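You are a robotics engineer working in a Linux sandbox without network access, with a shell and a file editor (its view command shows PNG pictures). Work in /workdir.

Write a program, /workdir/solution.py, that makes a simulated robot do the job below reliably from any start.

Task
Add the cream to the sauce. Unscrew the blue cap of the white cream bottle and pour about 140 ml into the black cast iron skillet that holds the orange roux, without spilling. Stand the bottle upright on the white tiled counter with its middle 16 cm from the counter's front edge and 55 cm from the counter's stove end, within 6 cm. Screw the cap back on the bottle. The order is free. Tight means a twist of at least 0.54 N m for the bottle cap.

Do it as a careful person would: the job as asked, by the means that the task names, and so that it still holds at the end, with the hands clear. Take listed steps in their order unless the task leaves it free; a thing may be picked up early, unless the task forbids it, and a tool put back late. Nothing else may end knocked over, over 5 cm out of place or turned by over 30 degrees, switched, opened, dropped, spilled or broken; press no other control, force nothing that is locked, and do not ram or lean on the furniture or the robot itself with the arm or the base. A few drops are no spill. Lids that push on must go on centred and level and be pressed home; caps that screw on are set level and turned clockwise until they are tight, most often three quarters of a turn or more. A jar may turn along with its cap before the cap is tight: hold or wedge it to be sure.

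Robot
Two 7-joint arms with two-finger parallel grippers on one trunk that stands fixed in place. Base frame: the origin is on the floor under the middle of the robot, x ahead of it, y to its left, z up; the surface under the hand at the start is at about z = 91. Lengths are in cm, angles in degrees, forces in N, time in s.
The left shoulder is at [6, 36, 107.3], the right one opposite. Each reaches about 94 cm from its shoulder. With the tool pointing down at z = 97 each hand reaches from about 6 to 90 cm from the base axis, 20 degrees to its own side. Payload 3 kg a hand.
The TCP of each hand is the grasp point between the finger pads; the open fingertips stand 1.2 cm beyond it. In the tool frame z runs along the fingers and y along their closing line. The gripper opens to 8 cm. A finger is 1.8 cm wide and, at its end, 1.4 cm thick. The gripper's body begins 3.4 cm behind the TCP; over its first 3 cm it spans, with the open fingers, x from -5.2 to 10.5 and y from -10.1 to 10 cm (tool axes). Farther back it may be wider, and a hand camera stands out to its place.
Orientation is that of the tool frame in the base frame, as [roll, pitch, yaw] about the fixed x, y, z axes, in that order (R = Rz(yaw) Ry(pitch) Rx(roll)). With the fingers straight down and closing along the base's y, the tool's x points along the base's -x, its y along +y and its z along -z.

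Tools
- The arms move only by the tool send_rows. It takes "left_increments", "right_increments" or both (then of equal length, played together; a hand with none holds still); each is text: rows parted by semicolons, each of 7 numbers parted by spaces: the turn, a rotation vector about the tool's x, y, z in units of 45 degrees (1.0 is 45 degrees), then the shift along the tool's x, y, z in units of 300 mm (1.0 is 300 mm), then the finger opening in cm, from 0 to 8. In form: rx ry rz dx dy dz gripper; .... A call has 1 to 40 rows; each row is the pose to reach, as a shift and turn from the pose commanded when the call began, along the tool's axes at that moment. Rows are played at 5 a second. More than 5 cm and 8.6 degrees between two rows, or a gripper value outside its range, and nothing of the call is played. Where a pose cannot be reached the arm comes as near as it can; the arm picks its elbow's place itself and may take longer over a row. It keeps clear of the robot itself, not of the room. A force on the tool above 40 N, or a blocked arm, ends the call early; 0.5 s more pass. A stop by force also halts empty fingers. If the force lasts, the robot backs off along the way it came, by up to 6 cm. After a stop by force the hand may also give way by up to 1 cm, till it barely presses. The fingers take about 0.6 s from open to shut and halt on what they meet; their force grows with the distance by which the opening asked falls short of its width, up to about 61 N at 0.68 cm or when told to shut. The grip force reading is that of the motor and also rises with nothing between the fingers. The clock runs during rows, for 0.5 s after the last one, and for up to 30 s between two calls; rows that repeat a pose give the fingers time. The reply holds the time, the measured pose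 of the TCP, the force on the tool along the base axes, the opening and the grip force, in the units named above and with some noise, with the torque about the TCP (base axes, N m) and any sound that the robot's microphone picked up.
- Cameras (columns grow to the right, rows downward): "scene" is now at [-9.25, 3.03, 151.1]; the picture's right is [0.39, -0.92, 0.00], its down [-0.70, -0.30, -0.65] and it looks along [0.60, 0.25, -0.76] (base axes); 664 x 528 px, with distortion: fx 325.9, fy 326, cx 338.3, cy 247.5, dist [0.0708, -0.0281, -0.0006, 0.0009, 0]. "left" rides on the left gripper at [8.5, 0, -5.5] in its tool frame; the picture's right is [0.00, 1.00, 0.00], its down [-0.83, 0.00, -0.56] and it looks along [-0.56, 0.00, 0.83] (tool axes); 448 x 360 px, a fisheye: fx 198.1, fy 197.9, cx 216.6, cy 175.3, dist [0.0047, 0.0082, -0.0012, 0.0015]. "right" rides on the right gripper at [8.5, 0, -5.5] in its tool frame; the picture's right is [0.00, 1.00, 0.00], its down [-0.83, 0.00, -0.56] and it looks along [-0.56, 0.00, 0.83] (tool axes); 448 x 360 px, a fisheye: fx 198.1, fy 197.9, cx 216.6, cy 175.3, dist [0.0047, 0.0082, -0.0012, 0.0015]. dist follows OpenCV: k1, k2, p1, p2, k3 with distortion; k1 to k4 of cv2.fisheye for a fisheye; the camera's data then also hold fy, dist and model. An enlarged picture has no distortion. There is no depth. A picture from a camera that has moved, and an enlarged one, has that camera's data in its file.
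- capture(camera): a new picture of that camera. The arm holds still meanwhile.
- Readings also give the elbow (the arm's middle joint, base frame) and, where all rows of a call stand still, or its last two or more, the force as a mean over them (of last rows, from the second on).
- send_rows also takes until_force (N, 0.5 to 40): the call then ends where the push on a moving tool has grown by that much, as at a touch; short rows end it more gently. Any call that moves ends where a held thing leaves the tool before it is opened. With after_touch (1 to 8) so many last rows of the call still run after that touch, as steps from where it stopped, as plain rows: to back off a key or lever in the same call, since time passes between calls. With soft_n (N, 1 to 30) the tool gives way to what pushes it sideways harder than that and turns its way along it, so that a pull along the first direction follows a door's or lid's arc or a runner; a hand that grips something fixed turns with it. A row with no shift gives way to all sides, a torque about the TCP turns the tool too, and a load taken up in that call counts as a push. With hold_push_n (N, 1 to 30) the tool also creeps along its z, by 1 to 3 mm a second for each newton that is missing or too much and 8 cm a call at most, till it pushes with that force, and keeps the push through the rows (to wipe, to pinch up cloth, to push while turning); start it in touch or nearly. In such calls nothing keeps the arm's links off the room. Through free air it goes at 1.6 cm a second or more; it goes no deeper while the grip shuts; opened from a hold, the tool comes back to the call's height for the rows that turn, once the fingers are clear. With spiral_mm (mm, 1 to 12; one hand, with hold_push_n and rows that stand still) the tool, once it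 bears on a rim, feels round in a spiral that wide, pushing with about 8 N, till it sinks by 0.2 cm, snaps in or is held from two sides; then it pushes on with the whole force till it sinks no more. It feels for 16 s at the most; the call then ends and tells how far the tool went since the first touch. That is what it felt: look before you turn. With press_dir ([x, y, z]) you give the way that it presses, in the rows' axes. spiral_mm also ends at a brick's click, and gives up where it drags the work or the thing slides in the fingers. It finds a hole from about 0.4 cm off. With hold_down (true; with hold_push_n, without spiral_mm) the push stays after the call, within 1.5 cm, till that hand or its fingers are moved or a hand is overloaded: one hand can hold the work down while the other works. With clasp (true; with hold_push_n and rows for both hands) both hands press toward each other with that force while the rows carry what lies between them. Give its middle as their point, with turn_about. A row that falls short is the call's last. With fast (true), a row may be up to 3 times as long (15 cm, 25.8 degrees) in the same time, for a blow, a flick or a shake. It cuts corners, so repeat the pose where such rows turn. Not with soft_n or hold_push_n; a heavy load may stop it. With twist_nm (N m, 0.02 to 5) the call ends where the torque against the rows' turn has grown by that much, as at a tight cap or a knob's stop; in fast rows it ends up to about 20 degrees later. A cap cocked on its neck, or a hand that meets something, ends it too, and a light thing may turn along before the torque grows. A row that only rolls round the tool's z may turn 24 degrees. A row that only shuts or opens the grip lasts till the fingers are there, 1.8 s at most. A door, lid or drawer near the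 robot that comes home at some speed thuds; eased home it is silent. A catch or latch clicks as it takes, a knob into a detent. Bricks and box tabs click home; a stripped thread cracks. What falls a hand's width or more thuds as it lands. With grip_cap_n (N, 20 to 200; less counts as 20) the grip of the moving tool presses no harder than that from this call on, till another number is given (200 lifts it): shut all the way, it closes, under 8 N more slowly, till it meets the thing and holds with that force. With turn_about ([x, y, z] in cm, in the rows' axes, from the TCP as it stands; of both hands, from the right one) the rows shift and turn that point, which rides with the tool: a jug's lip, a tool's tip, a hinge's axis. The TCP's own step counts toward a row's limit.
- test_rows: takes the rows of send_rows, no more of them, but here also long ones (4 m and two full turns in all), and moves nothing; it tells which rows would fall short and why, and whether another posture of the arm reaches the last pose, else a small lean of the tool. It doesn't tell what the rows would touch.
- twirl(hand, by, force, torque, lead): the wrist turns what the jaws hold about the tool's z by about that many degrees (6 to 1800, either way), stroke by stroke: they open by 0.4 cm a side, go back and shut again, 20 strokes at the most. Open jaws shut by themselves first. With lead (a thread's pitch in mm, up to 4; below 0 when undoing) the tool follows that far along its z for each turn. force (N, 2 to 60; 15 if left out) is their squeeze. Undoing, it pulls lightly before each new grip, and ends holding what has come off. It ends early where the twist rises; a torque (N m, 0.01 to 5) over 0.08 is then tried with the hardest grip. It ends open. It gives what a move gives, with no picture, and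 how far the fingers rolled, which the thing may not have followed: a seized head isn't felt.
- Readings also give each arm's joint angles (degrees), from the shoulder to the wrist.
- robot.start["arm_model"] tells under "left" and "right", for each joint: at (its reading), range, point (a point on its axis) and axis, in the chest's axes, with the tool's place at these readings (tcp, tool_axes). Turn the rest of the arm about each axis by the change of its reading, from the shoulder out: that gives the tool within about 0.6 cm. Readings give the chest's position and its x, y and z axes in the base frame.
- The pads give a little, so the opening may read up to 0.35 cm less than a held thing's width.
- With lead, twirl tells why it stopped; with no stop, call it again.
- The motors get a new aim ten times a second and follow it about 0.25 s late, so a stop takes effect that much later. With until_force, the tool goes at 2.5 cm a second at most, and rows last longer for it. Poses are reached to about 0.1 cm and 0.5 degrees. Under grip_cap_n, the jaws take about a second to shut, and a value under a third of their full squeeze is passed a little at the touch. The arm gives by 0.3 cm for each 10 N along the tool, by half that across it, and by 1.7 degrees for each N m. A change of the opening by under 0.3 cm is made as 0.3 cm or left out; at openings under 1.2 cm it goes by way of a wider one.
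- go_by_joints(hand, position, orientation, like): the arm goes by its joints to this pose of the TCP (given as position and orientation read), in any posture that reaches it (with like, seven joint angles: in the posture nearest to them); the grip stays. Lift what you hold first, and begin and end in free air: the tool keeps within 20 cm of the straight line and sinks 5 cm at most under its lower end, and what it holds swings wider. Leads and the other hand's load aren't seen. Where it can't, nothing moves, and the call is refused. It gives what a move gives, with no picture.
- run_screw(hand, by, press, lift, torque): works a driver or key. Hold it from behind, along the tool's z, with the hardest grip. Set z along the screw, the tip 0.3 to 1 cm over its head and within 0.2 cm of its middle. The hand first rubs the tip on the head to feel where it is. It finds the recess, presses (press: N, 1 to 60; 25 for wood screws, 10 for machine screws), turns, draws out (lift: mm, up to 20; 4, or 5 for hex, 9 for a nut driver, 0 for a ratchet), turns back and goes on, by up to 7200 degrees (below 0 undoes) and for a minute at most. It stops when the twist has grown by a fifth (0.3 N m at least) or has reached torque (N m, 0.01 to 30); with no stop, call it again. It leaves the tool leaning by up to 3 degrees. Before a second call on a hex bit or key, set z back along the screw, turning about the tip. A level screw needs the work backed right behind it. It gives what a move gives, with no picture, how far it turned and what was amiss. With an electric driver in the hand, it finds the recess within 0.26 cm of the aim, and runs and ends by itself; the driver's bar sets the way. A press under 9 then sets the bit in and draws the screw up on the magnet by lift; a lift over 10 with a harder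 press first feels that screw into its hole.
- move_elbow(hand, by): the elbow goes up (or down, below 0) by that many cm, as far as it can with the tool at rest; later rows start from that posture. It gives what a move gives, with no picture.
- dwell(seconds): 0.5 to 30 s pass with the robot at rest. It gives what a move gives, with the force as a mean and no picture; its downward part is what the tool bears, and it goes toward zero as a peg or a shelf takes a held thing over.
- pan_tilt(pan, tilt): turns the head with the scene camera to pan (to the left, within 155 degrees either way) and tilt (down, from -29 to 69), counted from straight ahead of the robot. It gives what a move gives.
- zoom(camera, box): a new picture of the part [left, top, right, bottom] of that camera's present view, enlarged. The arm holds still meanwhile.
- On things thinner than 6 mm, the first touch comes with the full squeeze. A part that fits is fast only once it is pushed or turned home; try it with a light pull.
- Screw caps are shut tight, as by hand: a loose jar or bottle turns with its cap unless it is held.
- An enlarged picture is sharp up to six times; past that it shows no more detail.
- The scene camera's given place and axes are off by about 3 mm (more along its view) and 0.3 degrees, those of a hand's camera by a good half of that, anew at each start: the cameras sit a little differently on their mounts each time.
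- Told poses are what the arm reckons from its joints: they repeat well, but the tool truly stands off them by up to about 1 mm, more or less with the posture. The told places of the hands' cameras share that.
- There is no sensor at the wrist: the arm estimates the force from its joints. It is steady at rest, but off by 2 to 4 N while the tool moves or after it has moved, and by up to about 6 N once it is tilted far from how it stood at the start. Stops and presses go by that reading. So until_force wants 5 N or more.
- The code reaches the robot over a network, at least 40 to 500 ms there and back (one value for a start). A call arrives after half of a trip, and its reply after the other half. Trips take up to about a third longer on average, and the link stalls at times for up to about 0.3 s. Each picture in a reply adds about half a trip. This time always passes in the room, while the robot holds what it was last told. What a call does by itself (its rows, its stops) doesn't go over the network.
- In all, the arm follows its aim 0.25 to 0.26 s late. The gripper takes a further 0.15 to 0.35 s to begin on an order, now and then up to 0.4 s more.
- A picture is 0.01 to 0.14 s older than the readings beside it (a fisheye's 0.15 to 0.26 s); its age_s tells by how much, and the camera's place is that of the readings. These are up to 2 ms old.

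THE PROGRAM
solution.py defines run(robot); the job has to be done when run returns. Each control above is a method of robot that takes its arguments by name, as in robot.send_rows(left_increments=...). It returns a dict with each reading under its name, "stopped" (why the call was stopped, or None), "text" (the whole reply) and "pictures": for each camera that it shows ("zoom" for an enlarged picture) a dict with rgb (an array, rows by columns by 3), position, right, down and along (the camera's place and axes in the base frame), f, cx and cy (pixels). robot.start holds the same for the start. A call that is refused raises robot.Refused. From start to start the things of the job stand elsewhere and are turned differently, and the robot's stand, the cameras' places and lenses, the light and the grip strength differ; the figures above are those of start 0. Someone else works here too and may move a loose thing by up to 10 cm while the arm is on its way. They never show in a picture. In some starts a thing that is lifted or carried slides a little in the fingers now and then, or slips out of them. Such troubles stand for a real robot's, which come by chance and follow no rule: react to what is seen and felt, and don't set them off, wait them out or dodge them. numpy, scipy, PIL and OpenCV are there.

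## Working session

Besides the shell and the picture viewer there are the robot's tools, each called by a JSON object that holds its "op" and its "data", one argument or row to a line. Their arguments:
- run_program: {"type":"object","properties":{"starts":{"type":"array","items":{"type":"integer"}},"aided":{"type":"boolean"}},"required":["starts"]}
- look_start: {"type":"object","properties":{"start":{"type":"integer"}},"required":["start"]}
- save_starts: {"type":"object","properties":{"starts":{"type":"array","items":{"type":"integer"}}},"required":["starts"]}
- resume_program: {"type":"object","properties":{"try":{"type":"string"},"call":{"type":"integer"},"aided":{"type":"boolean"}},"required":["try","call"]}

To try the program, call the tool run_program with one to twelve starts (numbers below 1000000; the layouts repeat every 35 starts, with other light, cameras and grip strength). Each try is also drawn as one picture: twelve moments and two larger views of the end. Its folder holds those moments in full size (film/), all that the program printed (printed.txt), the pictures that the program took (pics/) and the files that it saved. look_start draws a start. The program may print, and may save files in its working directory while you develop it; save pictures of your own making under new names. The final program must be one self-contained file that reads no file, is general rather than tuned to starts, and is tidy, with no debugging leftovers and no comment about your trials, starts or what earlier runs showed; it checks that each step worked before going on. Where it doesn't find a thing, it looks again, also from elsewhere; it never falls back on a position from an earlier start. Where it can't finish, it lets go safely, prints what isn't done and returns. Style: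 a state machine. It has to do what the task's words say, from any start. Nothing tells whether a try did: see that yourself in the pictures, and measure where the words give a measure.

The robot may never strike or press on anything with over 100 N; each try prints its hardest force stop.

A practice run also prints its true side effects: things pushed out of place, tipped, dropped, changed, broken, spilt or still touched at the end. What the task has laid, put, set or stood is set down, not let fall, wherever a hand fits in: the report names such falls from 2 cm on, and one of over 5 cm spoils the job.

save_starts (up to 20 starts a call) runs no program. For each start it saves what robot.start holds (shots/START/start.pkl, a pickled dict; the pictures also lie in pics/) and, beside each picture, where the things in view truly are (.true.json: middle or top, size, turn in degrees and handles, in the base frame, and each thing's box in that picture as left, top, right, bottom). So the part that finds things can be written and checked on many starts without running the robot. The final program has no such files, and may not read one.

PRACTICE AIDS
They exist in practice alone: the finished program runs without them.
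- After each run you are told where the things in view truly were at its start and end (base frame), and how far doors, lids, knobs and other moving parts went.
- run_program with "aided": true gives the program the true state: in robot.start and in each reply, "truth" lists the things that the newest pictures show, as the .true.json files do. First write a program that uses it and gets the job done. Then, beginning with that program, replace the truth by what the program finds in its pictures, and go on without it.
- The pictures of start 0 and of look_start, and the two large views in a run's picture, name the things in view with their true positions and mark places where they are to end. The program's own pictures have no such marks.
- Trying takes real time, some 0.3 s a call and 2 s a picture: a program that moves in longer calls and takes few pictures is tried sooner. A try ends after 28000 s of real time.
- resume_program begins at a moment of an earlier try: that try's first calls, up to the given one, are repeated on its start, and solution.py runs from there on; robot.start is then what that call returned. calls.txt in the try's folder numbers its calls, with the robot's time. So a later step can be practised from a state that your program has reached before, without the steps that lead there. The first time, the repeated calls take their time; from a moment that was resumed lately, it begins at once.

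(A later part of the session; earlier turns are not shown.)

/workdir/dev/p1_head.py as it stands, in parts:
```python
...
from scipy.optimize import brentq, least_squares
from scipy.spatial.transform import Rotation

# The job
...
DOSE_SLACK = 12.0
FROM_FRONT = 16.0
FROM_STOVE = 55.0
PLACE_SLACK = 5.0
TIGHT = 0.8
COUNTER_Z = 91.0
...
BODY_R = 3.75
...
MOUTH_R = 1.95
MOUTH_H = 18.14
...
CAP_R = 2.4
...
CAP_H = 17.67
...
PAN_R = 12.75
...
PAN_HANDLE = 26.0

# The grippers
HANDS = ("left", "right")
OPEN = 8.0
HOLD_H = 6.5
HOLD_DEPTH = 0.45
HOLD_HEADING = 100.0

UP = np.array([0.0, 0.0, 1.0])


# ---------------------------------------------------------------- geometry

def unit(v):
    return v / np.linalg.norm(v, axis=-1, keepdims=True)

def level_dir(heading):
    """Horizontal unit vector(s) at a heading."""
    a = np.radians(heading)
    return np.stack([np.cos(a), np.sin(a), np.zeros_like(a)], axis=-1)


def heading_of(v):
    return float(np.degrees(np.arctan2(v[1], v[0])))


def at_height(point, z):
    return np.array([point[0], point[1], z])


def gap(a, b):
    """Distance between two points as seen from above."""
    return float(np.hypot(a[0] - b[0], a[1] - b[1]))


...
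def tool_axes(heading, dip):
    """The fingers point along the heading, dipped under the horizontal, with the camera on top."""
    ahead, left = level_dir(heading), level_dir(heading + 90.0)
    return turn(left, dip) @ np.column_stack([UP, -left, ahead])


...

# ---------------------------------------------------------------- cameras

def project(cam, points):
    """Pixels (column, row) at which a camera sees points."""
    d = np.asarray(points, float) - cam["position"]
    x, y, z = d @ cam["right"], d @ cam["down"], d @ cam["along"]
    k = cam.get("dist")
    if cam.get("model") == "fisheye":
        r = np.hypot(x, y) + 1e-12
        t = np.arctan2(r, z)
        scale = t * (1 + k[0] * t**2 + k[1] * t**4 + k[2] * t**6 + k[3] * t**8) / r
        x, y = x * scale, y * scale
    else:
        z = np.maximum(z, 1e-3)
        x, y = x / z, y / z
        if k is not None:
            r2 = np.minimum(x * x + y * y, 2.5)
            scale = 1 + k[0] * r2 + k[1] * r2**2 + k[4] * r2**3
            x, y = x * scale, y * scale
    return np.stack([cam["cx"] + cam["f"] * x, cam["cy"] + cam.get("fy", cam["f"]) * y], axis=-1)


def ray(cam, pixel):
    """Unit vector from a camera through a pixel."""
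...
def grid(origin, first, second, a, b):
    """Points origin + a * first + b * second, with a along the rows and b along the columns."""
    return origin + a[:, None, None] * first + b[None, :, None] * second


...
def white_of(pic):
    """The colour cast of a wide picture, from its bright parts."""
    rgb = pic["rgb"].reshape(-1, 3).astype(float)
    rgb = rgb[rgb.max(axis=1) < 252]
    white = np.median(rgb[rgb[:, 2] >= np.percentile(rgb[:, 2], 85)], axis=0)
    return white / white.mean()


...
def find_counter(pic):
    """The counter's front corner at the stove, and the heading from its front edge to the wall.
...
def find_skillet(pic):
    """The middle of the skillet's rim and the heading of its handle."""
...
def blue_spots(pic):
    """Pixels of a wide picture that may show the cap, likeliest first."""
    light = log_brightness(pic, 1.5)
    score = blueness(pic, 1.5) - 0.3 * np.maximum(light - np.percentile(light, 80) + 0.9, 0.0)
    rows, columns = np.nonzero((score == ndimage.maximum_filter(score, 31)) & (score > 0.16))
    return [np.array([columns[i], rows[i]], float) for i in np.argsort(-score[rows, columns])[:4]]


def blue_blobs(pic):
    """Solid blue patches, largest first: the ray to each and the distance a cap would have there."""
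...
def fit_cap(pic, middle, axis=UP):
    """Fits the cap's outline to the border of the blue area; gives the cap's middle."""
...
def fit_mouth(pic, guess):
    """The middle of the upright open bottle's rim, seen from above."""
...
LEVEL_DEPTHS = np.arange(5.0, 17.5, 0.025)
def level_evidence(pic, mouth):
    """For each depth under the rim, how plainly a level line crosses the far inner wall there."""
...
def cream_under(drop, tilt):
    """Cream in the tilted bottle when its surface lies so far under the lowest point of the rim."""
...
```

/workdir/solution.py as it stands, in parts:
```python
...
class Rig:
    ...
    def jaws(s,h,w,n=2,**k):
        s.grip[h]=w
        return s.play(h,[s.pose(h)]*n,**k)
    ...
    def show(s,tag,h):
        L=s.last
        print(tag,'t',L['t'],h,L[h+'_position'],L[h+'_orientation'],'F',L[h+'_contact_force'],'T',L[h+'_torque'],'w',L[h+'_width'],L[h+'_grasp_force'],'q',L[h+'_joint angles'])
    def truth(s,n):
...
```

```bash
cd /workdir/dev; python3 - <<'E'
s=open('p1_head.py').read()
s=s.replace("import Rotation\n","import Rotation, Slerp\n")
a=s.index('# The grippers');b=s.index('UP = np')
s=s[:a]+'''# The grippers
SIDES = {"left": 1.0, "right": -1.0}
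OPEN = 8.0
AROUND_CAP = 6.0
REACH = 93.4
CARRY_H = 17.6
CARRY_LIFT = 4.8
HOLD_H = 6.5
HOLD_DEPTH = 0.4
HOLD_HEADING = 100.0
TWIST_H = 18.0
TWIST_HEADING = 190.0

'''+s[b:]
s=s.replace('''# ---------------------------------------------------------------- cameras
''','''def path(poses, step, swing):
    """Poses from the first through the others, eased at both ends, at most step cm and swing degrees apart."""
    points = np.array([point for point, _ in poses], float)
    turns = Rotation.from_matrix([axes for _, axes in poses])
    legs = np.maximum(np.linalg.norm(np.diff(points, axis=0), axis=1) / step,
                      np.degrees((turns[1:] * turns[:-1].inv()).magnitude()) / swing)
    marks = np.r_[0, np.cumsum(legs + 1e-3)]
    rows = np.arange(1, np.ceil(marks[-1]) + 3)
    pace = np.minimum(np.minimum(rows, rows[::-1]), 3)
    stations = np.cumsum(pace) / pace.sum() * marks[-1]
    places = np.column_stack([np.interp(stations, marks, c) for c in points.T])
    return list(zip(places, Slerp(marks, turns)(stations).as_matrix()))


# ---------------------------------------------------------------- cameras
''')
open('p1_head.py','w').write(s)
E
cat > p2_rig.py <<'E'


# ---------------------------------------------------------------- the robot

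class Stuck(Exception):
    """The job cannot go on."""


class Rig:
    """The robot's controls in terms of poses; a pose is a place and a matrix with the tool's axes as columns."""

    def __init__(self, robot):
        self.robot = robot
        self.readings = dict(robot.start)
        self.jaws = {hand: OPEN for hand in SIDES}
        self.views = {name: dict(pic, white=white_of(pic)) for name, pic in robot.start["pictures"].items()}
        self.view_poses = {hand: self.pose(hand) for hand in SIDES}
        self.shoulders = {hand: np.add(robot.start["arm_model"][hand]["point"][0], robot.start["chest position"])
                          for hand in SIDES}

    def call(self, control, **arguments):
        reply = getattr(self.robot, control)(**arguments)
        self.readings.update(reply)
        return reply

    def pose(self, hand):
        axes = Rotation.from_euler("xyz", self.readings[hand + "_orientation"], degrees=True).as_matrix()
        return np.array(self.readings[hand + "_position"], float), axes

    def holds(self, hand, radius):
        return self.jaws[hand] == 0 and -0.5 < self.readings[hand + "_width"] - 2 * radius < 0.2

    def play(self, paths, **options):
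        """Plays a list of poses for each given hand; tells why it stopped early, if it did."""
        count = max(map(len, paths.values()))
        for first in range(0, count, 40):
            rows = {}
            for hand, poses in paths.items():
                here, axes = self.pose(hand)
                poses = (poses + poses[-1:] * (count - len(poses)))[first:first + 40]
                numbers = [[*Rotation.from_matrix(axes.T @ a).as_rotvec(degrees=True) / 45, *axes.T @ (p - here) / 30,
                            self.jaws[hand]] for p, a in poses]
                rows[hand + "_increments"] = "; ".join(" ".join(f"{n:.5f}" for n in row) for row in numbers)
            stopped = self.call("send_rows", **rows, **options)["stopped"]
            if stopped:
                return stopped
        return None

    def move_all(self, stops, step=4.5, swing=8.0, **options):
        paths = {hand: path([self.pose(hand), *poses], step, swing) + [poses[-1]] for hand, poses in stops.items()}
        return self.play(paths, **options)

    def move(self, hand, *stops, **options):
        return self.move_all({hand: stops}, **options)

    def shift(self, hand, offset, **options):
        here, axes = self.pose(hand)
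        return self.move(hand, (here + offset, axes), **options)

    def grip(self, hand, force):
        self.jaws[hand] = 0.0
        self.play({hand: [self.pose(hand)] * 2}, grip_cap_n=force)

    def release(self, hand, opening=OPEN):
        self.jaws[hand] = opening
        self.play({hand: [self.pose(hand)] * 2})

    def capture(self, camera):
        pic = self.call("capture", camera=camera)["pictures"][camera]
        self.views[camera] = dict(pic, white=self.views[camera]["white"])
        if camera in SIDES:
            self.view_poses[camera] = self.pose(camera)
        return self.views[camera]

    def camera(self, name):
        """A camera's data as it stands now."""
        view = self.views[name]
        if name not in SIDES:
            return view
        (then, old_axes), (now, axes) = self.view_poses[name], self.pose(name)
        change = axes @ old_axes.T
        return dict(view, position=now + change @ (view["position"] - then),
                    **{key: change @ view[key] for key in ("right", "down", "along")})

    def zoom(self, name, point, radius):
        """An enlarged picture of what lies within a radius of a point."""
        camera = self.camera(name)
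        size = np.array(camera["rgb"].shape[1::-1])
        share = 2 * radius * camera["f"] / np.linalg.norm(point - camera["position"]) / size[1]
        half = np.clip(share, 1 / 6, 0.95) * size / 2
        middle = np.clip(project(camera, point), half, size - half)
        box = [int(v) for v in np.r_[middle - half, middle + half]]
        return dict(self.call("zoom", camera=name, box=box)["pictures"]["zoom"], white=camera["white"])

    def face(self, pan, tilt):
        self.call("pan_tilt", pan=pan, tilt=tilt)
        return self.capture("scene")
E
cat > p3_job.py <<'E'


# ---------------------------------------------------------------- the job

class Job:
    """A state machine: each state does one step, checks it, and returns the state that follows."""

    VISITS = 6

    def __init__(self, robot):
        self.rig = Rig(robot)
        self.visits = Counter()
        self.goal = self.inward = self.pan = self.handle = None
        self.cap = None
        self.carrier = "right"
        self.mouth_in_hand = np.array([MOUTH_H - HOLD_H, 0.0, HOLD_DEPTH])
        self.cap_in_hand = None
        self.full = self.left_over = None
        self.tilt = None
        self.brim = 0.65
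        self.capped = True
        self.placed = False

    def run(self):
        state = self.survey
        try:
            while state:
                self.visits[state.__name__] += 1
                if self.visits[state.__name__] > self.VISITS:
                    raise Stuck(f"the step '{state.__name__}' keeps failing")
                state = state()
        except (Stuck, self.rig.robot.Refused) as reason:
            print(f"Stopped: {reason}")
        self.report()

    @property
    def poured(self):
        return 0.0 if self.full is None else self.full - self.left_over

    @property
    def dosed(self):
        return self.poured > DOSE - DOSE_SLACK

    def report(self):
        print(f"Poured about {self.poured:.0f} ml.")
        for done, what in ((self.dosed, "pouring the cream"), (self.capped, "screwing the cap on"),
                           (self.placed, "standing the bottle at its place")):
            if not done:
                print(f"Not done: {what}.")

    # ---- poses

    def rest(self, hand):
        if hand == "left":
            return np.array([42.0, 36.0, 124.0]), tool_axes(TWIST_HEADING, 90.0)
        return np.array([42.0, -36.0, 120.0]), tool_axes(80.0, 0.0)

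    def fetch_axes(self):
        heading = heading_of(self.cap - self.rig.shoulders[self.carrier])
        bend = np.interp(gap(self.cap, self.rig.shoulders[self.carrier]), [40, 88, REACH], [45, 15, 12])
        return tool_axes(heading - SIDES[self.carrier] * bend, 0.0)

    def mouth(self):
        here, axes = self.rig.pose("right")
        return here + axes @ self.mouth_in_hand

    def spot(self):
        """The place nearest to the goal that leaves room between the bottle and the skillet."""
        shifts = np.arange(-3.0, 3.1, 0.5)
        spots = grid(self.goal, level_dir(0.0), level_dir(90.0), shifts, shifts).reshape(-1, 3)
        offsets = spots - at_height(self.pan, COUNTER_Z)
        handle = np.clip(offsets @ level_dir(self.handle), 0, PAN_HANDLE)[:, None] * level_dir(self.handle)
        room = np.minimum(np.linalg.norm(offsets, axis=1) - PAN_R, np.linalg.norm(offsets - handle, axis=1) - 1)
        away = np.linalg.norm(spots - self.goal, axis=1)
        return spots[np.argmax(np.minimum(room, BODY_R + 2.5) - 0.3 * away - 10 * (away > 3.5))]

    # ---- looking

    def look_at_cap(self, hand, guess, radius=5.0):
        """The middle of the cap as a hand's camera sees it, first sought near a guess."""
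        rig = self.rig
        for attempt in range(3):
            pic = rig.zoom(hand, guess, radius)
            for way, distance in blue_blobs(pic)[:1]:
                cap = fit_cap(pic, pic["position"] + distance * way)
                if cap is not None:
                    return cap
            if attempt == 0:
                wide = rig.capture(hand)
                guesses = [wide["position"] + distance * way for way, distance in blue_blobs(wide) if distance < 45]
            if not guesses:
                return None
            guess = guesses.pop(0)
        return None

    def spy_cap(self, wide):
        """The middle of the cap on the standing bottle, as the head's camera sees it."""
        for pixel in blue_spots(wide):
            pic = self.rig.zoom("scene", wide["position"] + 100 * ray(wide, pixel), 14.0)
            for way, distance in blue_blobs(pic):
                standing = (COUNTER_Z + CAP_H + 0.5 - pic["position"][2]) / way[2]
                if 0.85 < distance / standing < 1.2:
                    return pic["position"] + standing * way
        return None

    def clear_view(self, attempt):
        self.rig.move_all({hand: [self.rest(hand)] for hand in SIDES})
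        return self.rig.face(*[(10, 45), (25, 42), (-10, 42), (0, 55), (5, 30)][attempt % 5])

    # ---- states

    def survey(self):
        attempt = self.visits["survey"]
        wide = self.rig.views["scene"] if attempt == 1 else self.clear_view(attempt - 2)
        counter, skillet = find_counter(wide), find_skillet(wide)
        if counter:
            corner, heading = counter
            self.inward = level_dir(heading)
            self.goal = corner + FROM_FRONT * self.inward - FROM_STOVE * level_dir(heading + 90)
        if skillet:
            self.pan, self.handle = skillet
        return self.survey if self.goal is None or self.pan is None else self.find_bottle

    def find_bottle(self):
        attempt = self.visits["find_bottle"]
        self.cap = self.spy_cap(self.rig.views["scene"] if attempt == 1 else self.clear_view(attempt - 2))
        return self.find_bottle if self.cap is None else self.approach

    def approach(self):
        rig = self.rig
        right, left = (gap(self.cap, rig.shoulders[hand]) for hand in ("right", "left"))
        self.carrier, other = ("right", "left") if right < max(left, REACH - 5) else ("left", "right")
        side, axes = SIDES[self.carrier], self.fetch_axes()
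        ready = np.array([52.0, side * 20.0, 121.0]), tool_axes(-side * 60.0, 0.0)
        rig.move_all({self.carrier: [ready, (self.cap - 13 * axes[:, 2] + 2.5 * UP, axes)], other: [self.rest(other)]})
        return self.grip_cap

    def grip_cap(self):
        rig, hand = self.rig, self.carrier
        self.cap = self.look_at_cap(hand, self.cap, 7.0)
        if self.cap is None:
            return self.retreat
        if gap(self.cap, rig.shoulders[hand]) > REACH + 1:
            return self.retreat
        axes = self.fetch_axes()
        rig.move(hand, (self.cap - 6 * axes[:, 2], axes), step=3.0)
        near = self.look_at_cap(hand, self.cap, 4.0)
        if near is not None and gap(near, self.cap) < 1.5:
            self.cap = near
            rig.move(hand, (self.cap - 0.1 * axes[:, 2] + (CARRY_H - CAP_H) * UP, axes), step=2.0)
            rig.grip(hand, 45)
            if rig.holds(hand, CAP_R):
                return self.carry
            rig.release(hand)
        rig.shift(hand, 2.5 * UP - 6 * axes[:, 2])
        return self.grip_cap

    def retreat(self):
        hand = self.carrier
        here, axes = self.rig.pose(hand)
        self.rig.move(hand, (at_height(here - 6 * axes[:, 2], 118.0), axes))
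        return self.find_bottle

    def carry(self):
        rig, hand = self.rig, self.carrier
        here, axes = rig.pose(hand)
        high = max(COUNTER_Z + CARRY_H + CARRY_LIFT, here[2] + 2)
        lifted = at_height(here - self.inward, high)
        rig.move(hand, (lifted, axes), step=1.5)
        if rig.holds(hand, CAP_R):
            end_axes = tool_axes(HOLD_HEADING if hand == "right" else HOLD_HEADING - 180, 0.0)
            spot = self.spot()
            out = lifted - np.clip((lifted - spot) @ self.inward, 0, 16) * self.inward
            rig.move(hand, (out, axes), (at_height(spot, high), end_axes), step=3.0, swing=5.0)
        if rig.holds(hand, CAP_R):
            self.set_down(hand, CARRY_H)
        here, axes = rig.pose(hand)
        self.cap = at_height(here + 0.1 * axes[:, 2], COUNTER_Z + CAP_H)
        arrived = rig.holds(hand, CAP_R)
        rig.release(hand)
        rig.shift(hand, -8 * axes[:, 2], step=3.0)
        if not arrived:
            return self.grip_cap
        if hand == "left":
            rig.move(hand, (at_height(here - 16 * axes[:, 2], 120.0), axes), self.rest(hand))
        return self.verify if self.dosed else self.hold_body

    def set_down(self, hand, height):
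        """Lowers the bottle, held at that height, until the counter bears it."""
        rig = self.rig
        here, axes = rig.pose(hand)
        rig.move(hand, (at_height(here, COUNTER_Z + height + 1.5), axes), step=2.0)
        for _ in range(3):
            stopped = rig.move(hand, (at_height(here, COUNTER_Z + height - 1.5), axes), step=0.3, until_force=8)
            if not stopped or rig.readings[hand + "_contact_force"][2] > 1.5:
                return

    def hold_body(self):
        rig, axes = self.rig, tool_axes(HOLD_HEADING, 0.0)
        ahead = axes[:, 2]
        if gap(rig.pose("right")[0], self.cap - 8 * ahead) > 1:
            rig.move("right", (self.cap - 14 * ahead + 2.5 * UP, axes), (self.cap - 8 * ahead, axes))
        cap = self.look_at_cap("right", self.cap, 4.0)
        if cap is None or gap(cap, self.goal) > PLACE_SLACK:
            self.carrier = "right"
            return self.retreat
        self.cap = cap
        grasp = at_height(cap, COUNTER_Z + HOLD_H) - HOLD_DEPTH * ahead
        rig.move("right", (grasp - 6.5 * ahead, axes))
        rig.move("right", (grasp, axes), step=1.0)
        rig.grip("right", 200)
        if rig.holds("right", BODY_R):
            return self.uncap
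        rig.release("right")
        rig.shift("right", -8 * ahead, step=1.5)
        return self.hold_body

    def uncap(self):
        rig, axes = self.rig, tool_axes(TWIST_HEADING, 90.0)
        twist = self.mouth() + (TWIST_H - MOUTH_H) * UP
        rig.jaws["left"] = AROUND_CAP
        rig.move("left", (twist + 10 * UP, axes), (twist + 4 * UP, axes))
        rig.move("left", (twist, axes), step=1.2)
        rig.call("twirl", hand="left", by=-900, force=30, torque=2.5, lead=-3)
        rig.jaws["left"] = 0.0
        if not rig.holds("left", CAP_R):
            return self.uncap
        here, turned = rig.pose("left")
        self.cap_in_hand = turned.T @ at_height(self.mouth() - here, 0.0)
        self.capped = False
        rig.shift("left", 3 * UP, step=0.5, until_force=12, grip_cap_n=30)
        return self.gauge

    def gauge(self):
        rig, axes = self.rig, tool_axes(TWIST_HEADING, 90.0)
        mouth = self.mouth()
        here, now = rig.pose("left")
        lens = axes @ now.T @ (rig.camera("left")["position"] - here)
        evidence = np.zeros_like(LEVEL_DEPTHS)
        for slant in (22, 14, 29, 8):
            eye = mouth + 10 * (UP + np.tan(np.radians(slant)) * axes[:, 0])
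            rig.move("left", (eye - lens, axes))
            pic = rig.zoom("left", mouth, 2.8)
            seen = fit_mouth(pic, mouth)
            if seen is not None:
                evidence += level_evidence(pic, seen)
            if evidence.max() > 0.6:
                break
        else:
            return self.gauge
        self.left_over = cream_under(LEVEL_DEPTHS[evidence.argmax()], 0.0)
        if self.full is None:
            self.full = self.left_over
        return self.recap if self.dosed else self.pour

    def pour(self):
        rig = self.rig
        rig.move("left", (rig.pose("left")[0] + 6 * UP, self.rest("left")[1]), self.rest("left"))
        stand = rig.pose("right")
        rig.shift("right", 6.5 * UP, step=2.0)
        self.pan, self.handle = find_skillet(rig.capture("scene")) or (self.pan, self.handle)
        heading = 125.0
        lip = self.mouth_in_hand + [0.0, 0.0, MOUTH_R]

        def tipped(tilt):
            axes, t = tool_axes(heading, tilt), np.radians(tilt)
            height = 1.5 + MOUTH_H * max(np.cos(t), 0.0) + (BODY_R - MOUTH_R) * np.sin(t)
            return self.pan - 2 * level_dir(heading) + height * UP - axes @ lip, axes

        if self.tilt:
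            self.brim = brentq(lambda brim: cream_under(-brim, self.tilt) - self.left_over, -3.0, 5.0)
        self.tilt = brentq(lambda tilt: cream_under(-self.brim, tilt) - (self.full - DOSE), 30.0, 130.0)
        rig.move("right", tipped(45.0), step=3.0, swing=6.0)
        rig.play({"right": [tipped(t) for t in np.r_[np.arange(47.0, self.tilt, 2.0), self.tilt]]})
        rig.call("dwell", seconds=5)
        rig.play({"right": [tipped(t) for t in np.r_[np.arange(self.tilt - 4, 45.0, -6.0), 45.0, 45.0]]})
        rig.move("right", (stand[0] + 6.5 * UP, stand[1]), step=3.0, swing=6.0)
        self.set_down("right", HOLD_H)
        rig.move("left", (self.mouth() + 10 * UP, self.rest("left")[1]))
        return self.gauge

    def recap(self):
        rig, axes = self.rig, tool_axes(TWIST_HEADING, 90.0)
        twist = self.mouth() + (TWIST_H - MOUTH_H) * UP - axes @ self.cap_in_hand
        rig.move("left", (twist + 4 * UP, axes), (twist + 2.2 * UP, axes), step=2.0)
        rig.move("left", (twist - 0.5 * UP, axes), step=0.25, until_force=6)
        reply = rig.call("twirl", hand="left", by=720, force=18, torque=TIGHT, lead=3)
        self.capped = "torque" in (reply["stopped"] or "") and reply["fingers rolled"] > 120
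        rig.jaws["left"] = 7.0
        return self.withdraw

    def withdraw(self):
        rig = self.rig
        here, axes = rig.pose("left")
        rig.move("left", (here + 9 * UP, axes), self.rest("left"))
        self.cap = at_height(self.mouth(), COUNTER_Z + CAP_H)
        rig.release("right")
        here, axes = rig.pose("right")
        rig.shift("right", -5 * axes[:, 2], step=1.0)
        rig.move("right", (here - 10 * axes[:, 2], axes), (self.cap - 16 * axes[:, 2], axes))
        return self.verify

    def verify(self):
        self.cap = self.look_at_cap("right", self.cap)
        self.placed = self.cap is not None and gap(self.cap, self.goal) < PLACE_SLACK
        return None


def run(robot):
    Job(robot).run()
E
cat > p9_dev.py <<'E'


# ======== development logging
import time as _time
np.set_printoptions(precision=2, suppress=True, linewidth=220)
_log = open("log.txt", "a", buffering=1)
def L(*a): print(*a, file=_log)
_call = Rig.call
_n = [0]
def _logged(self, control, **k):
    w = _time.time(); r = _call(self, control, **k); _n[0] += 1
    R = self.readings
    hs = [h for h in SIDES if h + "_increments" in k or k.get("hand") == h]
    if control == "twirl": hs = list(SIDES)
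    L("  #%d %s t=%s wall=%.0f" % (_n[0], control, r.get("t"), _time.time() - w), {a: b for a, b in k.items() if "incr" not in a})
    for h in hs:
        L("      ", h, R[h + "_position"], "z", self.pose(h)[1][:, 2], "F", R[h + "_contact_force"], "T", R[h + "_torque"], "w", R[h + "_width"], R[h + "_grasp_force"], "q", np.round(R[h + "_joint angles"]).astype(int), "el", np.round(R[h + "_elbow"]))
    ex = [l for l in r["text"].split("\n") if not l.startswith(("t:", "left_", "right_", "chest", "head", "taken", "left joints", "right joints")) and "times; it has" not in l]
    if ex: L("       !!", ex)
    if control in ("capture", "zoom"):
        for t in r.get("truth", []):
            if t["name"] in ("crema bottle", "bottle cap", "cast iron skillet"): L("       truth", t["name"], t["centre"], "yaw", t["yaw"], "tilt", t["tilt"])
    return r
Rig.call = _logged
def _wrap(name, show=lambda r: r):
    f = globals()[name]
    def g(*a, **k):
        r = f(*a, **k); L("    ", name, "->", show(r)); return r
    globals()[name] = g
for _f in ("fit_cap", "fit_mouth", "find_skillet", "find_counter"): _wrap(_f)
_wrap("level_evidence", lambda e: (LEVEL_DEPTHS[e.argmax()].round(2).item(), e.max().round(2).item(), e[np.abs(LEVEL_DEPTHS - LEVEL_DEPTHS[e.argmax()]) > .4].max().round(2).item()))
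import functools as _ft, inspect as _insp
def _state(name):
    f = getattr(Job, name)
    @_ft.wraps(f)
    def g(self, *a, **k):
        L("STATE", name, _time.strftime("%X"), "t", self.rig.readings["t"], {k: (round(float(v), 2) if isinstance(v, float) else v) for k, v in vars(self).items() if k in ("cap", "full", "left_over", "tilt", "brim", "mouth_in_hand", "cap_in_hand") and v is not None})
        return f(self, *a, **k)
    setattr(Job, name, g)
_names = [n for n, v in vars(Job).items() if _insp.isfunction(v)]
for _f in _names[_names.index("survey"):]: _state(_f)
E
cat > nopour.py <<'E'
DOSE = -1.0
Job.dosed = property(lambda self: self.full is not None)
E
cat > datagrab.py <<'E'
_carry=Job.carry
def carry(self):
    h=self.carrier;self.rig.zoom(h,self.rig.pose(h)[0],3.5);return _carry(self)
Job.carry=carry
_sd=Job.set_down
def set_down(self,h,H):
    self.rig.zoom(h,self.rig.pose(h)[0],3.5);return _sd(self,h,H)
Job.set_down=set_down
_g=Job.recap
def recap(self):
    self.rig.zoom('left',self.rig.pose('left')[0],3.5);self.rig.capture('right');return _g(self)
Job.recap=recap
E
cat p1_head.py p2_rig.py p3_job.py p9_dev.py nopour.py datagrab.py > ../solution.py; cd ../tmp; python3 -c "import sys;sys.path.insert(0,'..');import solution"
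```

```text
(no output)
```

{"op": "run_program", "data": {
  "starts": [6,1],
  "aided": true
}}

```text
start 6: the program ran to its end; ended at 54 s after 44 calls; force stops 0; side effects: none; picture: runs/013_start6/film.png
truly, at the start (base frame, cm): crema bottle middle [92.6, 7.1, 101.2], turned -86.0 degrees; cast iron skillet middle [33.3, 20.8, 93.5], turned 85.0 degrees; front counter top [35.0, -32.0, 91.0], turned -90.0 degrees; prep bowl middle [55.9, -13.5, 93.2], turned -90.0 degrees; sausage slice middle [69.8, 26.2, 94.7], turned -47.0 degrees; sausage slice middle [67.9, 24.9, 94.1], turned -156.0 degrees; sausage slice middle [64.5, 22.7, 93.5], turned -23.0 degrees; sausage slice middle [67.2, 24.5, 93.4], turned 44.0 degrees; sausage half slice middle [66.1, 20.6, 93.4], turned 100.0 degrees; sausage slice middle [68.8, 20.3, 94.1], turned 3.0 degrees; sausage slice middle [67.6, 28.6, 93.4], turned 111.0 degrees; sausage slice middle [70.2, 23.1, 94.2], turned -64.0 degrees; sausage slice middle [72.7, 23.9, 94.9], turned -114.0 degrees; sausage slice middle [71.5, 29.2, 94.1], turned 70.0 degrees; sausage half slice middle [65.6, 16.2, 93.5], turned -178.0 degrees; sausage slice middle [72.4, 26.0, 94.2], turned 162.0 degrees
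truly, at the end (base frame, cm): crema bottle middle [92.6, 7.1, 101.2], turned -86.0 degrees; cast iron skillet middle [33.3, 20.8, 93.5], turned 85.0 degrees; front counter top [35.0, -32.0, 91.0], turned -90.0 degrees; bottle cap middle [92.6, 7.1, 109.9], turned -86.0 degrees; tin lid middle [92.3, 17.0, 100.4], turned -83.0 degrees; canister lid middle [92.4, 25.6, 103.2], turned -68.0 degrees; sausage half slice middle [81.6, 15.4, 93.4], turned -100.0 degrees; sausage slice middle [84.8, 15.2, 93.5], turned 153.0 degrees; sausage slice middle [81.7, 17.9, 93.8], turned 29.0 degrees; sausage half slice middle [85.2, 18.7, 94.2], turned 0.0 degrees; sausage half slice middle [79.1, 13.4, 93.5], turned -170.0 degrees; seasoning tin middle [92.3, 17.0, 96.5], turned -83.0 degrees; sausage slice middle [78.9, 17.1, 93.4], turned 61.0 degrees; shrimp piece middle [75.8, 9.0, 94.4], turned 178.0 degrees; shrimp piece middle [78.6, 8.4, 93.6], turned 177.0 degrees; sausage slice middle [84.7, 19.0, 93.5], turned -140.0 degrees
truly, parts that move: cooker dial turns from 0 (shut) to 120 (open) degrees: 0 at the start, 0 to 0 on the way, 0 at the end
Stopped: the step 'grip_cap' keeps failing
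Poured about 0 ml.
Not done: pouring the cream.
Not done: standing the bottle at its place.

start 1: the program ran to its end; ended at 137 s after 37 calls; force stops 0; side effects: none; picture: runs/013_start1/film.png
truly, at the start (base frame, cm): crema bottle middle [92.6, -2.9, 101.2], turned -86.0 degrees; cast iron skillet middle [32.7, 18.2, 93.5], turned 91.0 degrees; front counter top [35.0, -42.0, 91.0], turned -90.0 degrees; prep bowl middle [55.9, -23.5, 93.2], turned -90.0 degrees; prep bowl middle [55.5, -39.2, 93.2], turned -60.0 degrees; garlic clove middle [54.4, -38.8, 91.9], turned -120.0 degrees; pasta bowl middle [71.4, -30.3, 94.5], turned -90.0 degrees; garlic clove middle [56.5, -38.4, 91.9], turned 120.0 degrees; garlic clove middle [55.7, -40.4, 91.9], turned 0.0 degrees; pasta bowl middle [71.4, -30.3, 93.3], turned -90.0 degrees; sausage slice middle [64.5, 12.7, 93.5], turned -23.0 degrees; shrimp piece middle [68.1, -8.1, 93.6], turned -61.0 degrees; shrimp piece middle [70.2, -8.8, 93.6], turned -115.0 degrees; shrimp piece middle [68.6, -5.7, 94.5], turned -121.0 degrees; shrimp piece middle [70.9, -7.6, 94.4], turned -104.0 degrees; shrimp piece middle [67.4, -5.8, 93.5], turned -102.0 degrees
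truly, at the end (base frame, cm): crema bottle middle [37.9, -16.2, 100.0], turned -20.0 degrees; cast iron skillet middle [32.7, 18.2, 93.5], turned 91.0 degrees; front counter top [35.0, -42.0, 91.0], turned -90.0 degrees; bottle cap middle [37.9, -16.2, 108.7], turned 147.0 degrees; prep bowl middle [55.5, -39.2, 93.2], turned -60.0 degrees; prep bowl middle [55.9, -23.5, 93.2], turned -90.0 degrees; garlic clove middle [55.7, -40.4, 91.9], turned 0.0 degrees; garlic clove middle [56.5, -38.4, 91.9], turned 120.0 degrees; prep bowl middle [57.0, -55.5, 93.2], turned -20.0 degrees; pasta bowl middle [71.4, -30.3, 94.5], turned -90.0 degrees; pasta bowl middle [71.4, -30.3, 93.3], turned -90.0 degrees; cooker dial middle [66.8, -52.4, 97.7], turned to 0.0 degrees (shut 0.0, open 120.0); burner grate middle [43.0, 56.5, 90.9], turned -90.0 degrees; shrimp piece middle [68.1, -8.1, 93.6], turned -61.0 degrees; shrimp piece middle [67.4, -5.8, 93.5], turned -102.0 degrees; shrimp piece middle [70.2, -8.8, 93.6], turned -115.0 degrees
truly, parts that move: cooker dial turns from 0 (shut) to 120 (open) degrees: 0 at the start, 0 to 0 on the way, 0 at the end
Poured about 0 ml.
```

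```bash
cd /workdir; cut -c1-230 runs/013_start1/log.txt; cut -c1-230 runs/013_start6/log.txt | head -40
```

```text
STATE survey 03:00:51 t 0.0 {'mouth_in_hand': array([11.64,  0.  ,  0.4 ]), 'brim': 0.65}
     find_counter -> (array([19.92, 38.47, 91.  ]), np.float64(2.0))
     find_skillet -> (array([32.25, 11.75, 96.  ]), np.float64(88.0))
STATE find_bottle 03:00:52 t 0.0 {'mouth_in_hand': array([11.64,  0.  ,  0.4 ]), 'brim': 0.65}
  #1 zoom t=None wall=3 {'camera': 'scene', 'box': [398, 88, 509, 176]}
       truth crema bottle [92.6, -2.9, 101.2] yaw -86.0 tilt 0
       truth cast iron skillet [32.7, 18.2, 93.5] yaw 91.0 tilt 0
STATE approach 03:00:55 t 0.0 {'cap': array([ 91.87,  -3.17, 109.17]), 'mouth_in_hand': array([11.64,  0.  ,  0.4 ]), 'brim': 0.65}
  #2 send_rows t=6.7 wall=6 {}
       left [41.98, 36.08, 124.02] z [-0. -0. -1.] F [0.4, 0.3, -0.2] T [-0.21, 0.09, -0.06] w 8.0 0.1 q [  8 -35  -6 127  -3  88  14] el [ -5.  39. 138.]
       right [81.03, -10.41, 111.66] z [ 0.83  0.55 -0.  ] F [-0.6, 0.3, -1.7] T [0.02, -0.11, -0.02] w 8.0 0.0 q [ 13  26   5  95 150  34  24] el [ 26. -31. 132.]
STATE grip_cap 03:01:01 t 6.7 {'cap': array([ 91.87,  -3.17, 109.17]), 'mouth_in_hand': array([11.64,  0.  ,  0.4 ]), 'brim': 0.65}
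  #3 zoom t=None wall=3 {'camera': 'right', 'box': [137, 97, 297, 226]}
       truth crema bottle [92.6, -2.9, 101.2] yaw -86.0 tilt 0
       truth cast iron skillet [32.7, 18.2, 93.5] yaw 91.0 tilt 0
       truth bottle cap [92.6, -2.9, 109.9] yaw -86.0 tilt 0
     fit_cap -> [ 92.85  -3.03 109.98]
  #4 send_rows t=8.6 wall=2 {}
       right [87.84, -6.33, 110.02] z [0.84 0.55 0.  ] F [-1.1, -0.1, -0.5] T [0.01, -0.13, -0.03] w 8.0 0.1 q [ 16  42   5  70 147  26  27] el [ 32. -28. 125.]
  #5 zoom t=None wall=2 {'camera': 'right', 'box': [148, 125, 287, 237]}
       truth crema bottle [92.6, -2.9, 101.2] yaw -86.0 tilt 0
       truth cast iron skillet [32.7, 18.2, 93.5] yaw 91.0 tilt 0
       truth bottle cap [92.6, -2.9, 109.9] yaw -86.0 tilt 0
     fit_cap -> [ 92.74  -3.03 109.95]
  #6 send_rows t=10.4 wall=1 {}
       right [92.62, -3.08, 109.85] z [0.84 0.55 0.  ] F [-1.3, -0.8, -0.4] T [0.07, -0.11, 0.03] w 8.0 0.2 q [ 21  63   3  37 131  14  46] el [ 36. -24. 114.]
  #7 send_rows t=12.4 wall=2 {'grip_cap_n': 45}
       right [92.61, -3.05, 109.84] z [0.84 0.55 0.  ] F [-1.5, -0.4, -0.6] T [0.08, -0.15, 0.01] w 4.68 44.5 q [ 21  63   3  37 131  14  46] el [ 36. -24. 114.]
  #8 zoom t=None wall=2 {'camera': 'right', 'box': [132, 182, 304, 321]}
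       truth crema bottle [92.7, -2.9, 101.3] yaw -86.0 tilt 0
       truth cast iron skillet [32.7, 18.2, 93.5] yaw 91.0 tilt 0
       truth bottle cap [92.7, -3.0, 109.9] yaw -86.0 tilt 0
STATE carry 03:01:13 t 12.4 {'cap': array([ 92.74,  -3.03, 109.95]), 'mouth_in_hand': array([11.64,  0.  ,  0.4 ]), 'brim': 0.65}
  #9 send_rows t=14.2 wall=4 {}
       right [91.65, -3.05, 113.34] z [0.84 0.54 0.  ] F [-0.8, -0.5, -5.3] T [0.09, -0.12, 0.13] w 4.68 44.5 q [ 21  57   4  42 130  13  46] el [ 35. -24. 118.]
  #10 send_rows t=19.2 wall=9 {}
       right [37.86, -16.02, 113.44] z [-0.17  0.99  0.  ] F [1.5, 1.0, -3.8] T [0.1, -0.03, 0.24] w 4.68 44.4 q [  4 -23  -6 156  80  97  47] el [  2. -37. 140.]
  #11 zoom t=None wall=4 {'camera': 'right', 'box': [132, 182, 304, 321]}
       truth crema bottle [37.8, -16.0, 104.8] yaw -19.0 tilt 1
       truth cast iron skillet [32.7, 18.2, 93.5] yaw 91.0 tilt 0
       truth bottle cap [37.8, -15.9, 113.5] yaw -19.0 tilt 1
STATE set_down 03:01:30 t 19.2 {'cap': array([ 92.74,  -3.03, 109.95]), 'mouth_in_hand': array([11.64,  0.  ,  0.4 ]), 'brim': 0.65}
  #12 send_rows t=20.8 wall=3 {}
       right [37.85, -16.05, 110.11] z [-0.17  0.99  0.  ] F [0.9, 0.2, -2.6] T [-0.05, 0.03, 0.17] w 4.68 44.9 q [  4 -18  -6 156  80  97  41] el [  4. -37. 140.]
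  #13 send_rows t=23.0 wall=3 {'until_force': 8}
       right [37.88, -16.02, 108.68] z [-0.17  0.99  0.  ] F [1.3, 1.1, -3.1] T [-0.11, 0.08, 0.21] w 4.68 44.2 q [  4 -16  -6 156  80  96  39] el [  5. -37. 140.]
       !! ["stopped in row 9 (right hand): the force on the tool changed by as much as was asked; the commanded pose now lies on the row's line, as far along as the tool got"]
  #14 send_rows t=24.3 wall=2 {'until_force': 8}
       right [37.88, -16.03, 108.68] z [-0.17  0.99  0.  ] F [1.3, 0.6, -3.3] T [-0.08, 0.1, 0.24] w 4.68 44.3 q [  4 -16  -6 156  80  96  39] el [  5. -37. 140.]
       !! ["stopped in row 3 (right hand): the force on the tool changed by as much as was asked; the commanded pose now lies on the row's line, as far along as the tool got"]
  #15 send_rows t=25.5 wall=4 {'until_force': 8}
       right [37.88, -16.04, 108.68] z [-0.17  0.99  0.  ] F [1.3, 0.6, -3.1] T [-0.1, 0.1, 0.21] w 4.68 44.7 q [  4 -16  -6 156  80  96  39] el [  5. -37. 140.]
       !! ["stopped in row 3 (right hand): the force on the tool changed by as much as was asked; the commanded pose now lies on the row's line, as far along as the tool got"]
  #16 send_rows t=26.8 wall=1 {}
       right [37.89, -16.03, 108.68] z [-0.17  0.99  0.  ] F [1.3, 0.7, 0.6] T [-0.09, 0.12, 0.21] w 8.0 0.0 q [  4 -16  -6 156  80  96  39] el [  5. -37. 140.]
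  #17 send_rows t=28.6 wall=2 {}
       right [39.33, -23.93, 108.62] z [-0.17  0.98  0.  ] F [0.9, 1.6, -1.2] T [0.1, 0.08, 0.18] w 8.0 0.1 q [ -2 -11 -14 151  68 104  38] el [  8. -38. 140.]
STATE hold_body 03:01:44 t 28.6 {'cap': array([ 37.86, -15.94, 108.67]), 'mouth_in_hand': array([11.64,  0.  ,  0.4 ]), 'brim': 0.65}
  #18 zoom t=None wall=2 {'camera': 'right', 'box': [155, 115, 279, 214]}
       truth crema bottle [37.5, -16.1, 100.0] yaw -20.0 tilt 0
       truth cast iron skillet [32.7, 18.2, 93.5] yaw 91.0 tilt 0
       truth bottle cap [37.5, -16.1, 108.7] yaw -20.0 tilt 0
     fit_cap -> [ 37.62 -16.28 108.78]
  #19 send_rows t=30.4 wall=2 {}
       right [38.79, -23.07, 97.54] z [-0.18  0.98  0.  ] F [1.6, -0.2, 0.7] T [0.0, 0.02, 0.26] w 8.0 0.1 q [ -1   6 -13 151  69 100  21] el [ 18. -38. 138.]
  #20 send_rows t=33.0 wall=4 {}
       right [37.72, -16.66, 97.44] z [-0.18  0.98 -0.  ] F [0.3, -0.3, -0.9] T [0.15, 0.01, 0.15] w 8.0 0.1 q [  4   4  -7 154  78  95  21] el [ 16. -36. 138.]
  #21 send_rows t=34.8 wall=2 {'grip_cap_n': 200}
       right [37.73, -16.65, 97.46] z [-0.17  0.98  0.  ] F [1.0, 0.0, -0.4] T [0.15, -0.15, 0.08] w 7.36 56.5 q [  4   4  -7 154  78  95  21] el [ 16. -36. 138.]
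STATE uncap 03:01:54 t 34.8 {'cap': array([ 37.62, -16.28, 108.78]), 'mouth_in_hand': array([11.64,  0.  ,  0.4 ]), 'brim': 0.65}
  #22 send_rows t=38.8 wall=5 {}
       left [37.71, -16.25, 112.98] z [-0. -0. -1.] F [-0.8, -0.8, 0.1] T [-0.15, -0.17, -0.09] w 6.0 0.1 q [26 11 36 98 -7 73 73] el [ 15.  26. 137.]
  #23 send_rows t=40.7 wall=6 {}
       left [37.67, -16.26, 108.9] z [-0. -0. -1.] F [1.0, -0.9, -0.2] T [-0.03, 0.12, 0.07] w 6.0 0.0 q [ 26  12  36 102  -8  68  74] el [ 16.  26. 137.]
  #24 twirl t=74.2 wall=50 {'hand': 'left', 'by': -900, 'force': 30, 'torque': 2.5, 'lead': -3}
       left [37.58, -16.07, 109.76] z [-0.01  0.01 -1.  ] F [-0.3, 1.0, -1.2] T [-0.26, 0.01, -0.05] w 4.68 27.0 q [ 33  11  28 102  -5  69  92] el [ 15.  26. 137.]
       right [37.67, -16.66, 97.45] z [-0.17  0.98 -0.  ] F [-0.1, 0.1, -0.2] T [0.06, -0.02, 0.15] w 7.36 56.6 q [  4   4  -7 154  78  95  21] el [ 16. -36. 138.]
       !! ['fingers rolled: -380.0', 'strokes: 3', 'stopped: it has come off its thread and is still held']
  #25 send_rows t=76.8 wall=7 {'until_force': 12, 'grip_cap_n': 30}
       left [37.54, -16.08, 112.84] z [-0.01  0.01 -1.  ] F [2.1, 0.5, 0.1] T [-0.31, 0.4, -0.07] w 4.68 26.8 q [33 10 28 98 -5 74 92] el [ 15.  26. 137.]
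STATE gauge 03:03:03 t 76.8 {'cap': array([ 37.62, -16.28, 108.78]), 'mouth_in_hand': array([11.64,  0.  ,  0.4 ]), 'cap_in_hand': array([ 0.13, -0.14, -0.  ]), 'brim': 0.65}
  #26 send_rows t=78.5 wall=3 {}
       left [41.95, -15.53, 113.55] z [-0. -0. -1.] F [1.2, -0.3, 0.2] T [-0.22, 0.0, 0.0] w 4.68 26.6 q [30 14 28 93 -7 75 70] el [ 17.  25. 136.]
  #27 zoom t=None wall=2 {'camera': 'left', 'box': [152, 82, 281, 185]}
       truth crema bottle [37.6, -16.1, 100.1] yaw -19.0 tilt 0
       truth cast iron skillet [32.7, 18.2, 93.5] yaw 91.0 tilt 0
       truth bottle cap [42.0, -15.5, 113.3] yaw -19.0 tilt 1
     fit_mouth -> [ 37.55 -15.98 109.07]
     level_evidence -> (9.23, 0.84, 0.06)
  #28 zoom t=None wall=2 {'camera': 'left', 'box': [130, 186, 300, 323]}
       truth crema bottle [37.6, -16.1, 100.1] yaw -19.0 tilt 0
       truth cast iron skillet [32.7, 18.2, 93.5] yaw 91.0 tilt 0
       truth bottle cap [42.0, -15.5, 113.3] yaw -19.0 tilt 1
  #29 capture t=None wall=2 {'camera': 'right'}
       truth crema bottle [37.6, -16.1, 100.1] yaw -19.0 tilt 0
       truth cast iron skillet [32.7, 18.2, 93.5] yaw 91.0 tilt 0
       truth bottle cap [42.0, -15.5, 113.3] yaw -19.0 tilt 1
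STATE recap 03:03:12 t 78.5 {'cap': array([ 37.62, -16.28, 108.78]), 'mouth_in_hand': array([11.64,  0.  ,  0.4 ]), 'cap_in_hand': array([ 0.13, -0.14, -0.  ]), 'full': 361.64, 'left_over': 361.64, 'brim': 0.65}
  #30 send_rows t=80.9 wall=4 {}
       left [37.69, -16.1, 111.11] z [ 0. -0. -1.] F [0.8, 0.3, 2.1] T [-0.21, -0.04, 0.16] w 4.68 27.1 q [ 31  11  30 100  -6  70  72] el [ 15.  26. 137.]
  #31 send_rows t=83.1 wall=6 {'until_force': 6}
       left [37.69, -16.11, 110.17] z [-0.  0. -1.] F [0.7, 0.3, 1.6] T [-0.29, -0.01, 0.02] w 4.68 26.7 q [ 31  11  30 102  -6  69  72] el [ 15.  26. 137.]
       !! ["stopped in row 8 (left hand): the force on the tool changed by as much as was asked; the commanded pose now lies on the row's line, as far along as the tool got"]
  #32 twirl t=126.2 wall=71 {'hand': 'left', 'by': 720, 'force': 18, 'torque': 0.8, 'lead': 3}
       left [37.77, -15.96, 109.7] z [-0.  0. -1.] F [0.4, 0.3, -1.0] T [-0.31, 0.04, -0.05] w 7.08 0.0 q [ 23  12  38 102  -8  69 -72] el [ 16.  26. 137.]
       right [37.67, -16.65, 97.46] z [-0.17  0.98 -0.  ] F [0.1, -0.2, 1.6] T [-0.13, -0.01, 0.07] w 7.36 56.4 q [  4   4  -7 155  78  95  21] el [ 16. -36. 138.]
       !! ['fingers rolled: 556.0', 'strokes: 5', 'stopped: the twist at the wrist rose to the torque asked for']
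STATE withdraw 03:04:33 t 126.2 {'cap': array([ 37.62, -16.28, 108.78]), 'mouth_in_hand': array([11.64,  0.  ,  0.4 ]), 'cap_in_hand': array([ 0.13, -0.14, -0.  ]), 'full': 361.64, 'left_over': 361.64, 'brim': 0.65}
  #33 send_rows t=131.5 wall=13 {}
       left [41.83, 36.06, 123.8] z [-0.  0. -1.] F [1.5, 1.0, 1.0] T [-0.22, 0.0, -0.11] w 7.08 0.2 q [-16 -36  11 128   7  88   3] el [ -5.  31. 137.]
  #34 send_rows t=132.9 wall=2 {}
       right [37.68, -16.65, 97.46] z [-0.17  0.98 -0.  ] F [1.7, 0.3, 0.9] T [0.0, 0.06, 0.24] w 8.0 0.0 q [  4   4  -7 155  78  95  21] el [ 16. -36. 138.]
  #35 send_rows t=135.2 wall=4 {}
       right [38.52, -21.6, 97.41] z [-0.17  0.98 -0.  ] F [0.3, 0.5, 0.8] T [-0.14, 0.06, 0.21] w 8.0 0.1 q [  0   6 -11 152  71  99  21] el [ 17. -38. 138.]
  #36 send_rows t=137.2 wall=2 {}
       right [40.31, -31.98, 108.73] z [-0.17  0.98 -0.  ] F [1.3, -1.3, -1.3] T [0.21, 0.08, 0.24] w 8.0 0.1 q [ -8  -5 -19 144  59 112  35] el [ 11. -39. 139.]
STATE verify 03:04:54 t 137.2 {'cap': array([ 37.56, -16.23, 108.67]), 'mouth_in_hand': array([11.64,  0.  ,  0.4 ]), 'cap_in_hand': array([ 0.13, -0.14, -0.  ]), 'full': 361.64, 'left_over': 361.64, 'brim': 0.65}
  #37 zoom t=None wall=3 {'camera': 'right', 'box': [162, 88, 268, 174]}
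       truth crema bottle [37.9, -16.2, 100.0] yaw -20.0 tilt 0
       truth cast iron skillet [32.7, 18.2, 93.5] yaw 91.0 tilt 0
       truth bottle cap [37.9, -16.2, 108.7] yaw 147.0 tilt 0
     fit_cap -> [ 37.97 -16.31 108.78]
STATE survey 03:00:57 t 0.0 {'mouth_in_hand': array([11.64,  0.  ,  0.4 ]), 'brim': 0.65}
     find_counter -> (array([20.22, 49.3 , 91.  ]), np.float64(1.5))
     find_skillet -> (array([32. , 14.5, 96. ]), np.float64(84.0))
STATE find_bottle 03:00:58 t 0.0 {'mouth_in_hand': array([11.64,  0.  ,  0.4 ]), 'brim': 0.65}
  #1 zoom t=None wall=3 {'camera': 'scene', 'box': [377, 46, 504, 147]}
       truth crema bottle [92.6, 7.1, 101.2] yaw -86.0 tilt 0
       truth cast iron skillet [33.3, 20.8, 93.5] yaw 85.0 tilt 0
STATE approach 03:01:00 t 0.0 {'cap': array([ 91.97,   7.21, 109.17]), 'mouth_in_hand': array([11.64,  0.  ,  0.4 ]), 'brim': 0.65}
  #2 send_rows t=6.8 wall=6 {}
       left [80.88, 14.07, 111.62] z [ 0.85 -0.53 -0.  ] F [0.7, 1.4, 1.2] T [-0.29, -0.18, 0.02] w 7.99 0.0 q [ 10  24   5  98 148  35  25] el [ 26.  32. 133.]
       right [41.99, -36.02, 120.03] z [ 0.18  0.98 -0.  ] F [-0.4, -3.0, -0.9] T [0.12, 0.17, -0.04] w 7.99 0.0 q [ -4 -27 -29 148  69 100  57] el [ -2. -39. 139.]
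STATE grip_cap 03:01:06 t 6.8 {'cap': array([ 91.97,   7.21, 109.17]), 'mouth_in_hand': array([11.64,  0.  ,  0.4 ]), 'brim': 0.65}
  #3 zoom t=None wall=4 {'camera': 'left', 'box': [135, 97, 296, 227]}
       truth crema bottle [92.6, 7.1, 101.2] yaw -86.0 tilt 0
       truth cast iron skillet [33.3, 20.8, 93.5] yaw 85.0 tilt 0
       truth bottle cap [92.6, 7.1, 109.9] yaw -86.0 tilt 0
     fit_cap -> [ 92.94   6.65 109.78]
  #4 send_rows t=8.9 wall=2 {}
       left [87.85, 9.82, 109.79] z [ 0.85 -0.52  0.  ] F [0.7, 1.8, -0.1] T [-0.46, -0.42, -0.12] w 7.99 0.1 q [ 13  40   5  75 148  28  25] el [ 32.  29. 126.]
  #5 zoom t=None wall=2 {'camera': 'left', 'box': [148, 127, 287, 238]}
       truth crema bottle [92.6, 7.1, 101.2] yaw -86.0 tilt 0
       truth cast iron skillet [33.3, 20.8, 93.5] yaw 85.0 tilt 0
       truth bottle cap [92.6, 7.1, 109.9] yaw -86.0 tilt 0
     fit_cap -> None
  #6 capture t=None wall=1 {'camera': 'left'}
       truth crema bottle [92.6, 7.1, 101.2] yaw -86.0 tilt 0
       truth cast iron skillet [33.3, 20.8, 93.5] yaw 85.0 tilt 0
       truth bottle cap [92.6, 7.1, 109.9] yaw -86.0 tilt 0
  #7 zoom t=None wall=2 {'camera': 'left', 'box': [158, 141, 288, 246]}
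       truth crema bottle [92.6, 7.1, 101.2] yaw -86.0 tilt 0
       truth cast iron skillet [33.3, 20.8, 93.5] yaw 85.0 tilt 0
       truth bottle cap [92.6, 7.1, 109.9] yaw -86.0 tilt 0
     fit_cap -> None
  #8 send_rows t=11.2 wall=1 {}
       left [82.78, 12.98, 112.32] z [ 0.85 -0.52  0.  ] F [0.7, 1.7, 1.3] T [-0.19, -0.39, -0.13] w 7.99 0.1 q [ 11  27   6  92 149  32  24] el [ 27.  31. 132.]
STATE grip_cap 03:01:19 t 11.2 {'cap': array([ 92.94,   6.65, 109.78]), 'mouth_in_hand': array([11.64,  0.  ,  0.4 ]), 'brim': 0.65}
  #9 zoom t=None wall=2 {'camera': 'left', 'box': [133, 101, 301, 236]}
       truth crema bottle [92.6, 7.1, 101.2] yaw -86.0 tilt 0
       truth cast iron skillet [33.3, 20.8, 93.5] yaw 85.0 tilt 0
       truth bottle cap [92.6, 7.1, 109.9] yaw -86.0 tilt 0
```

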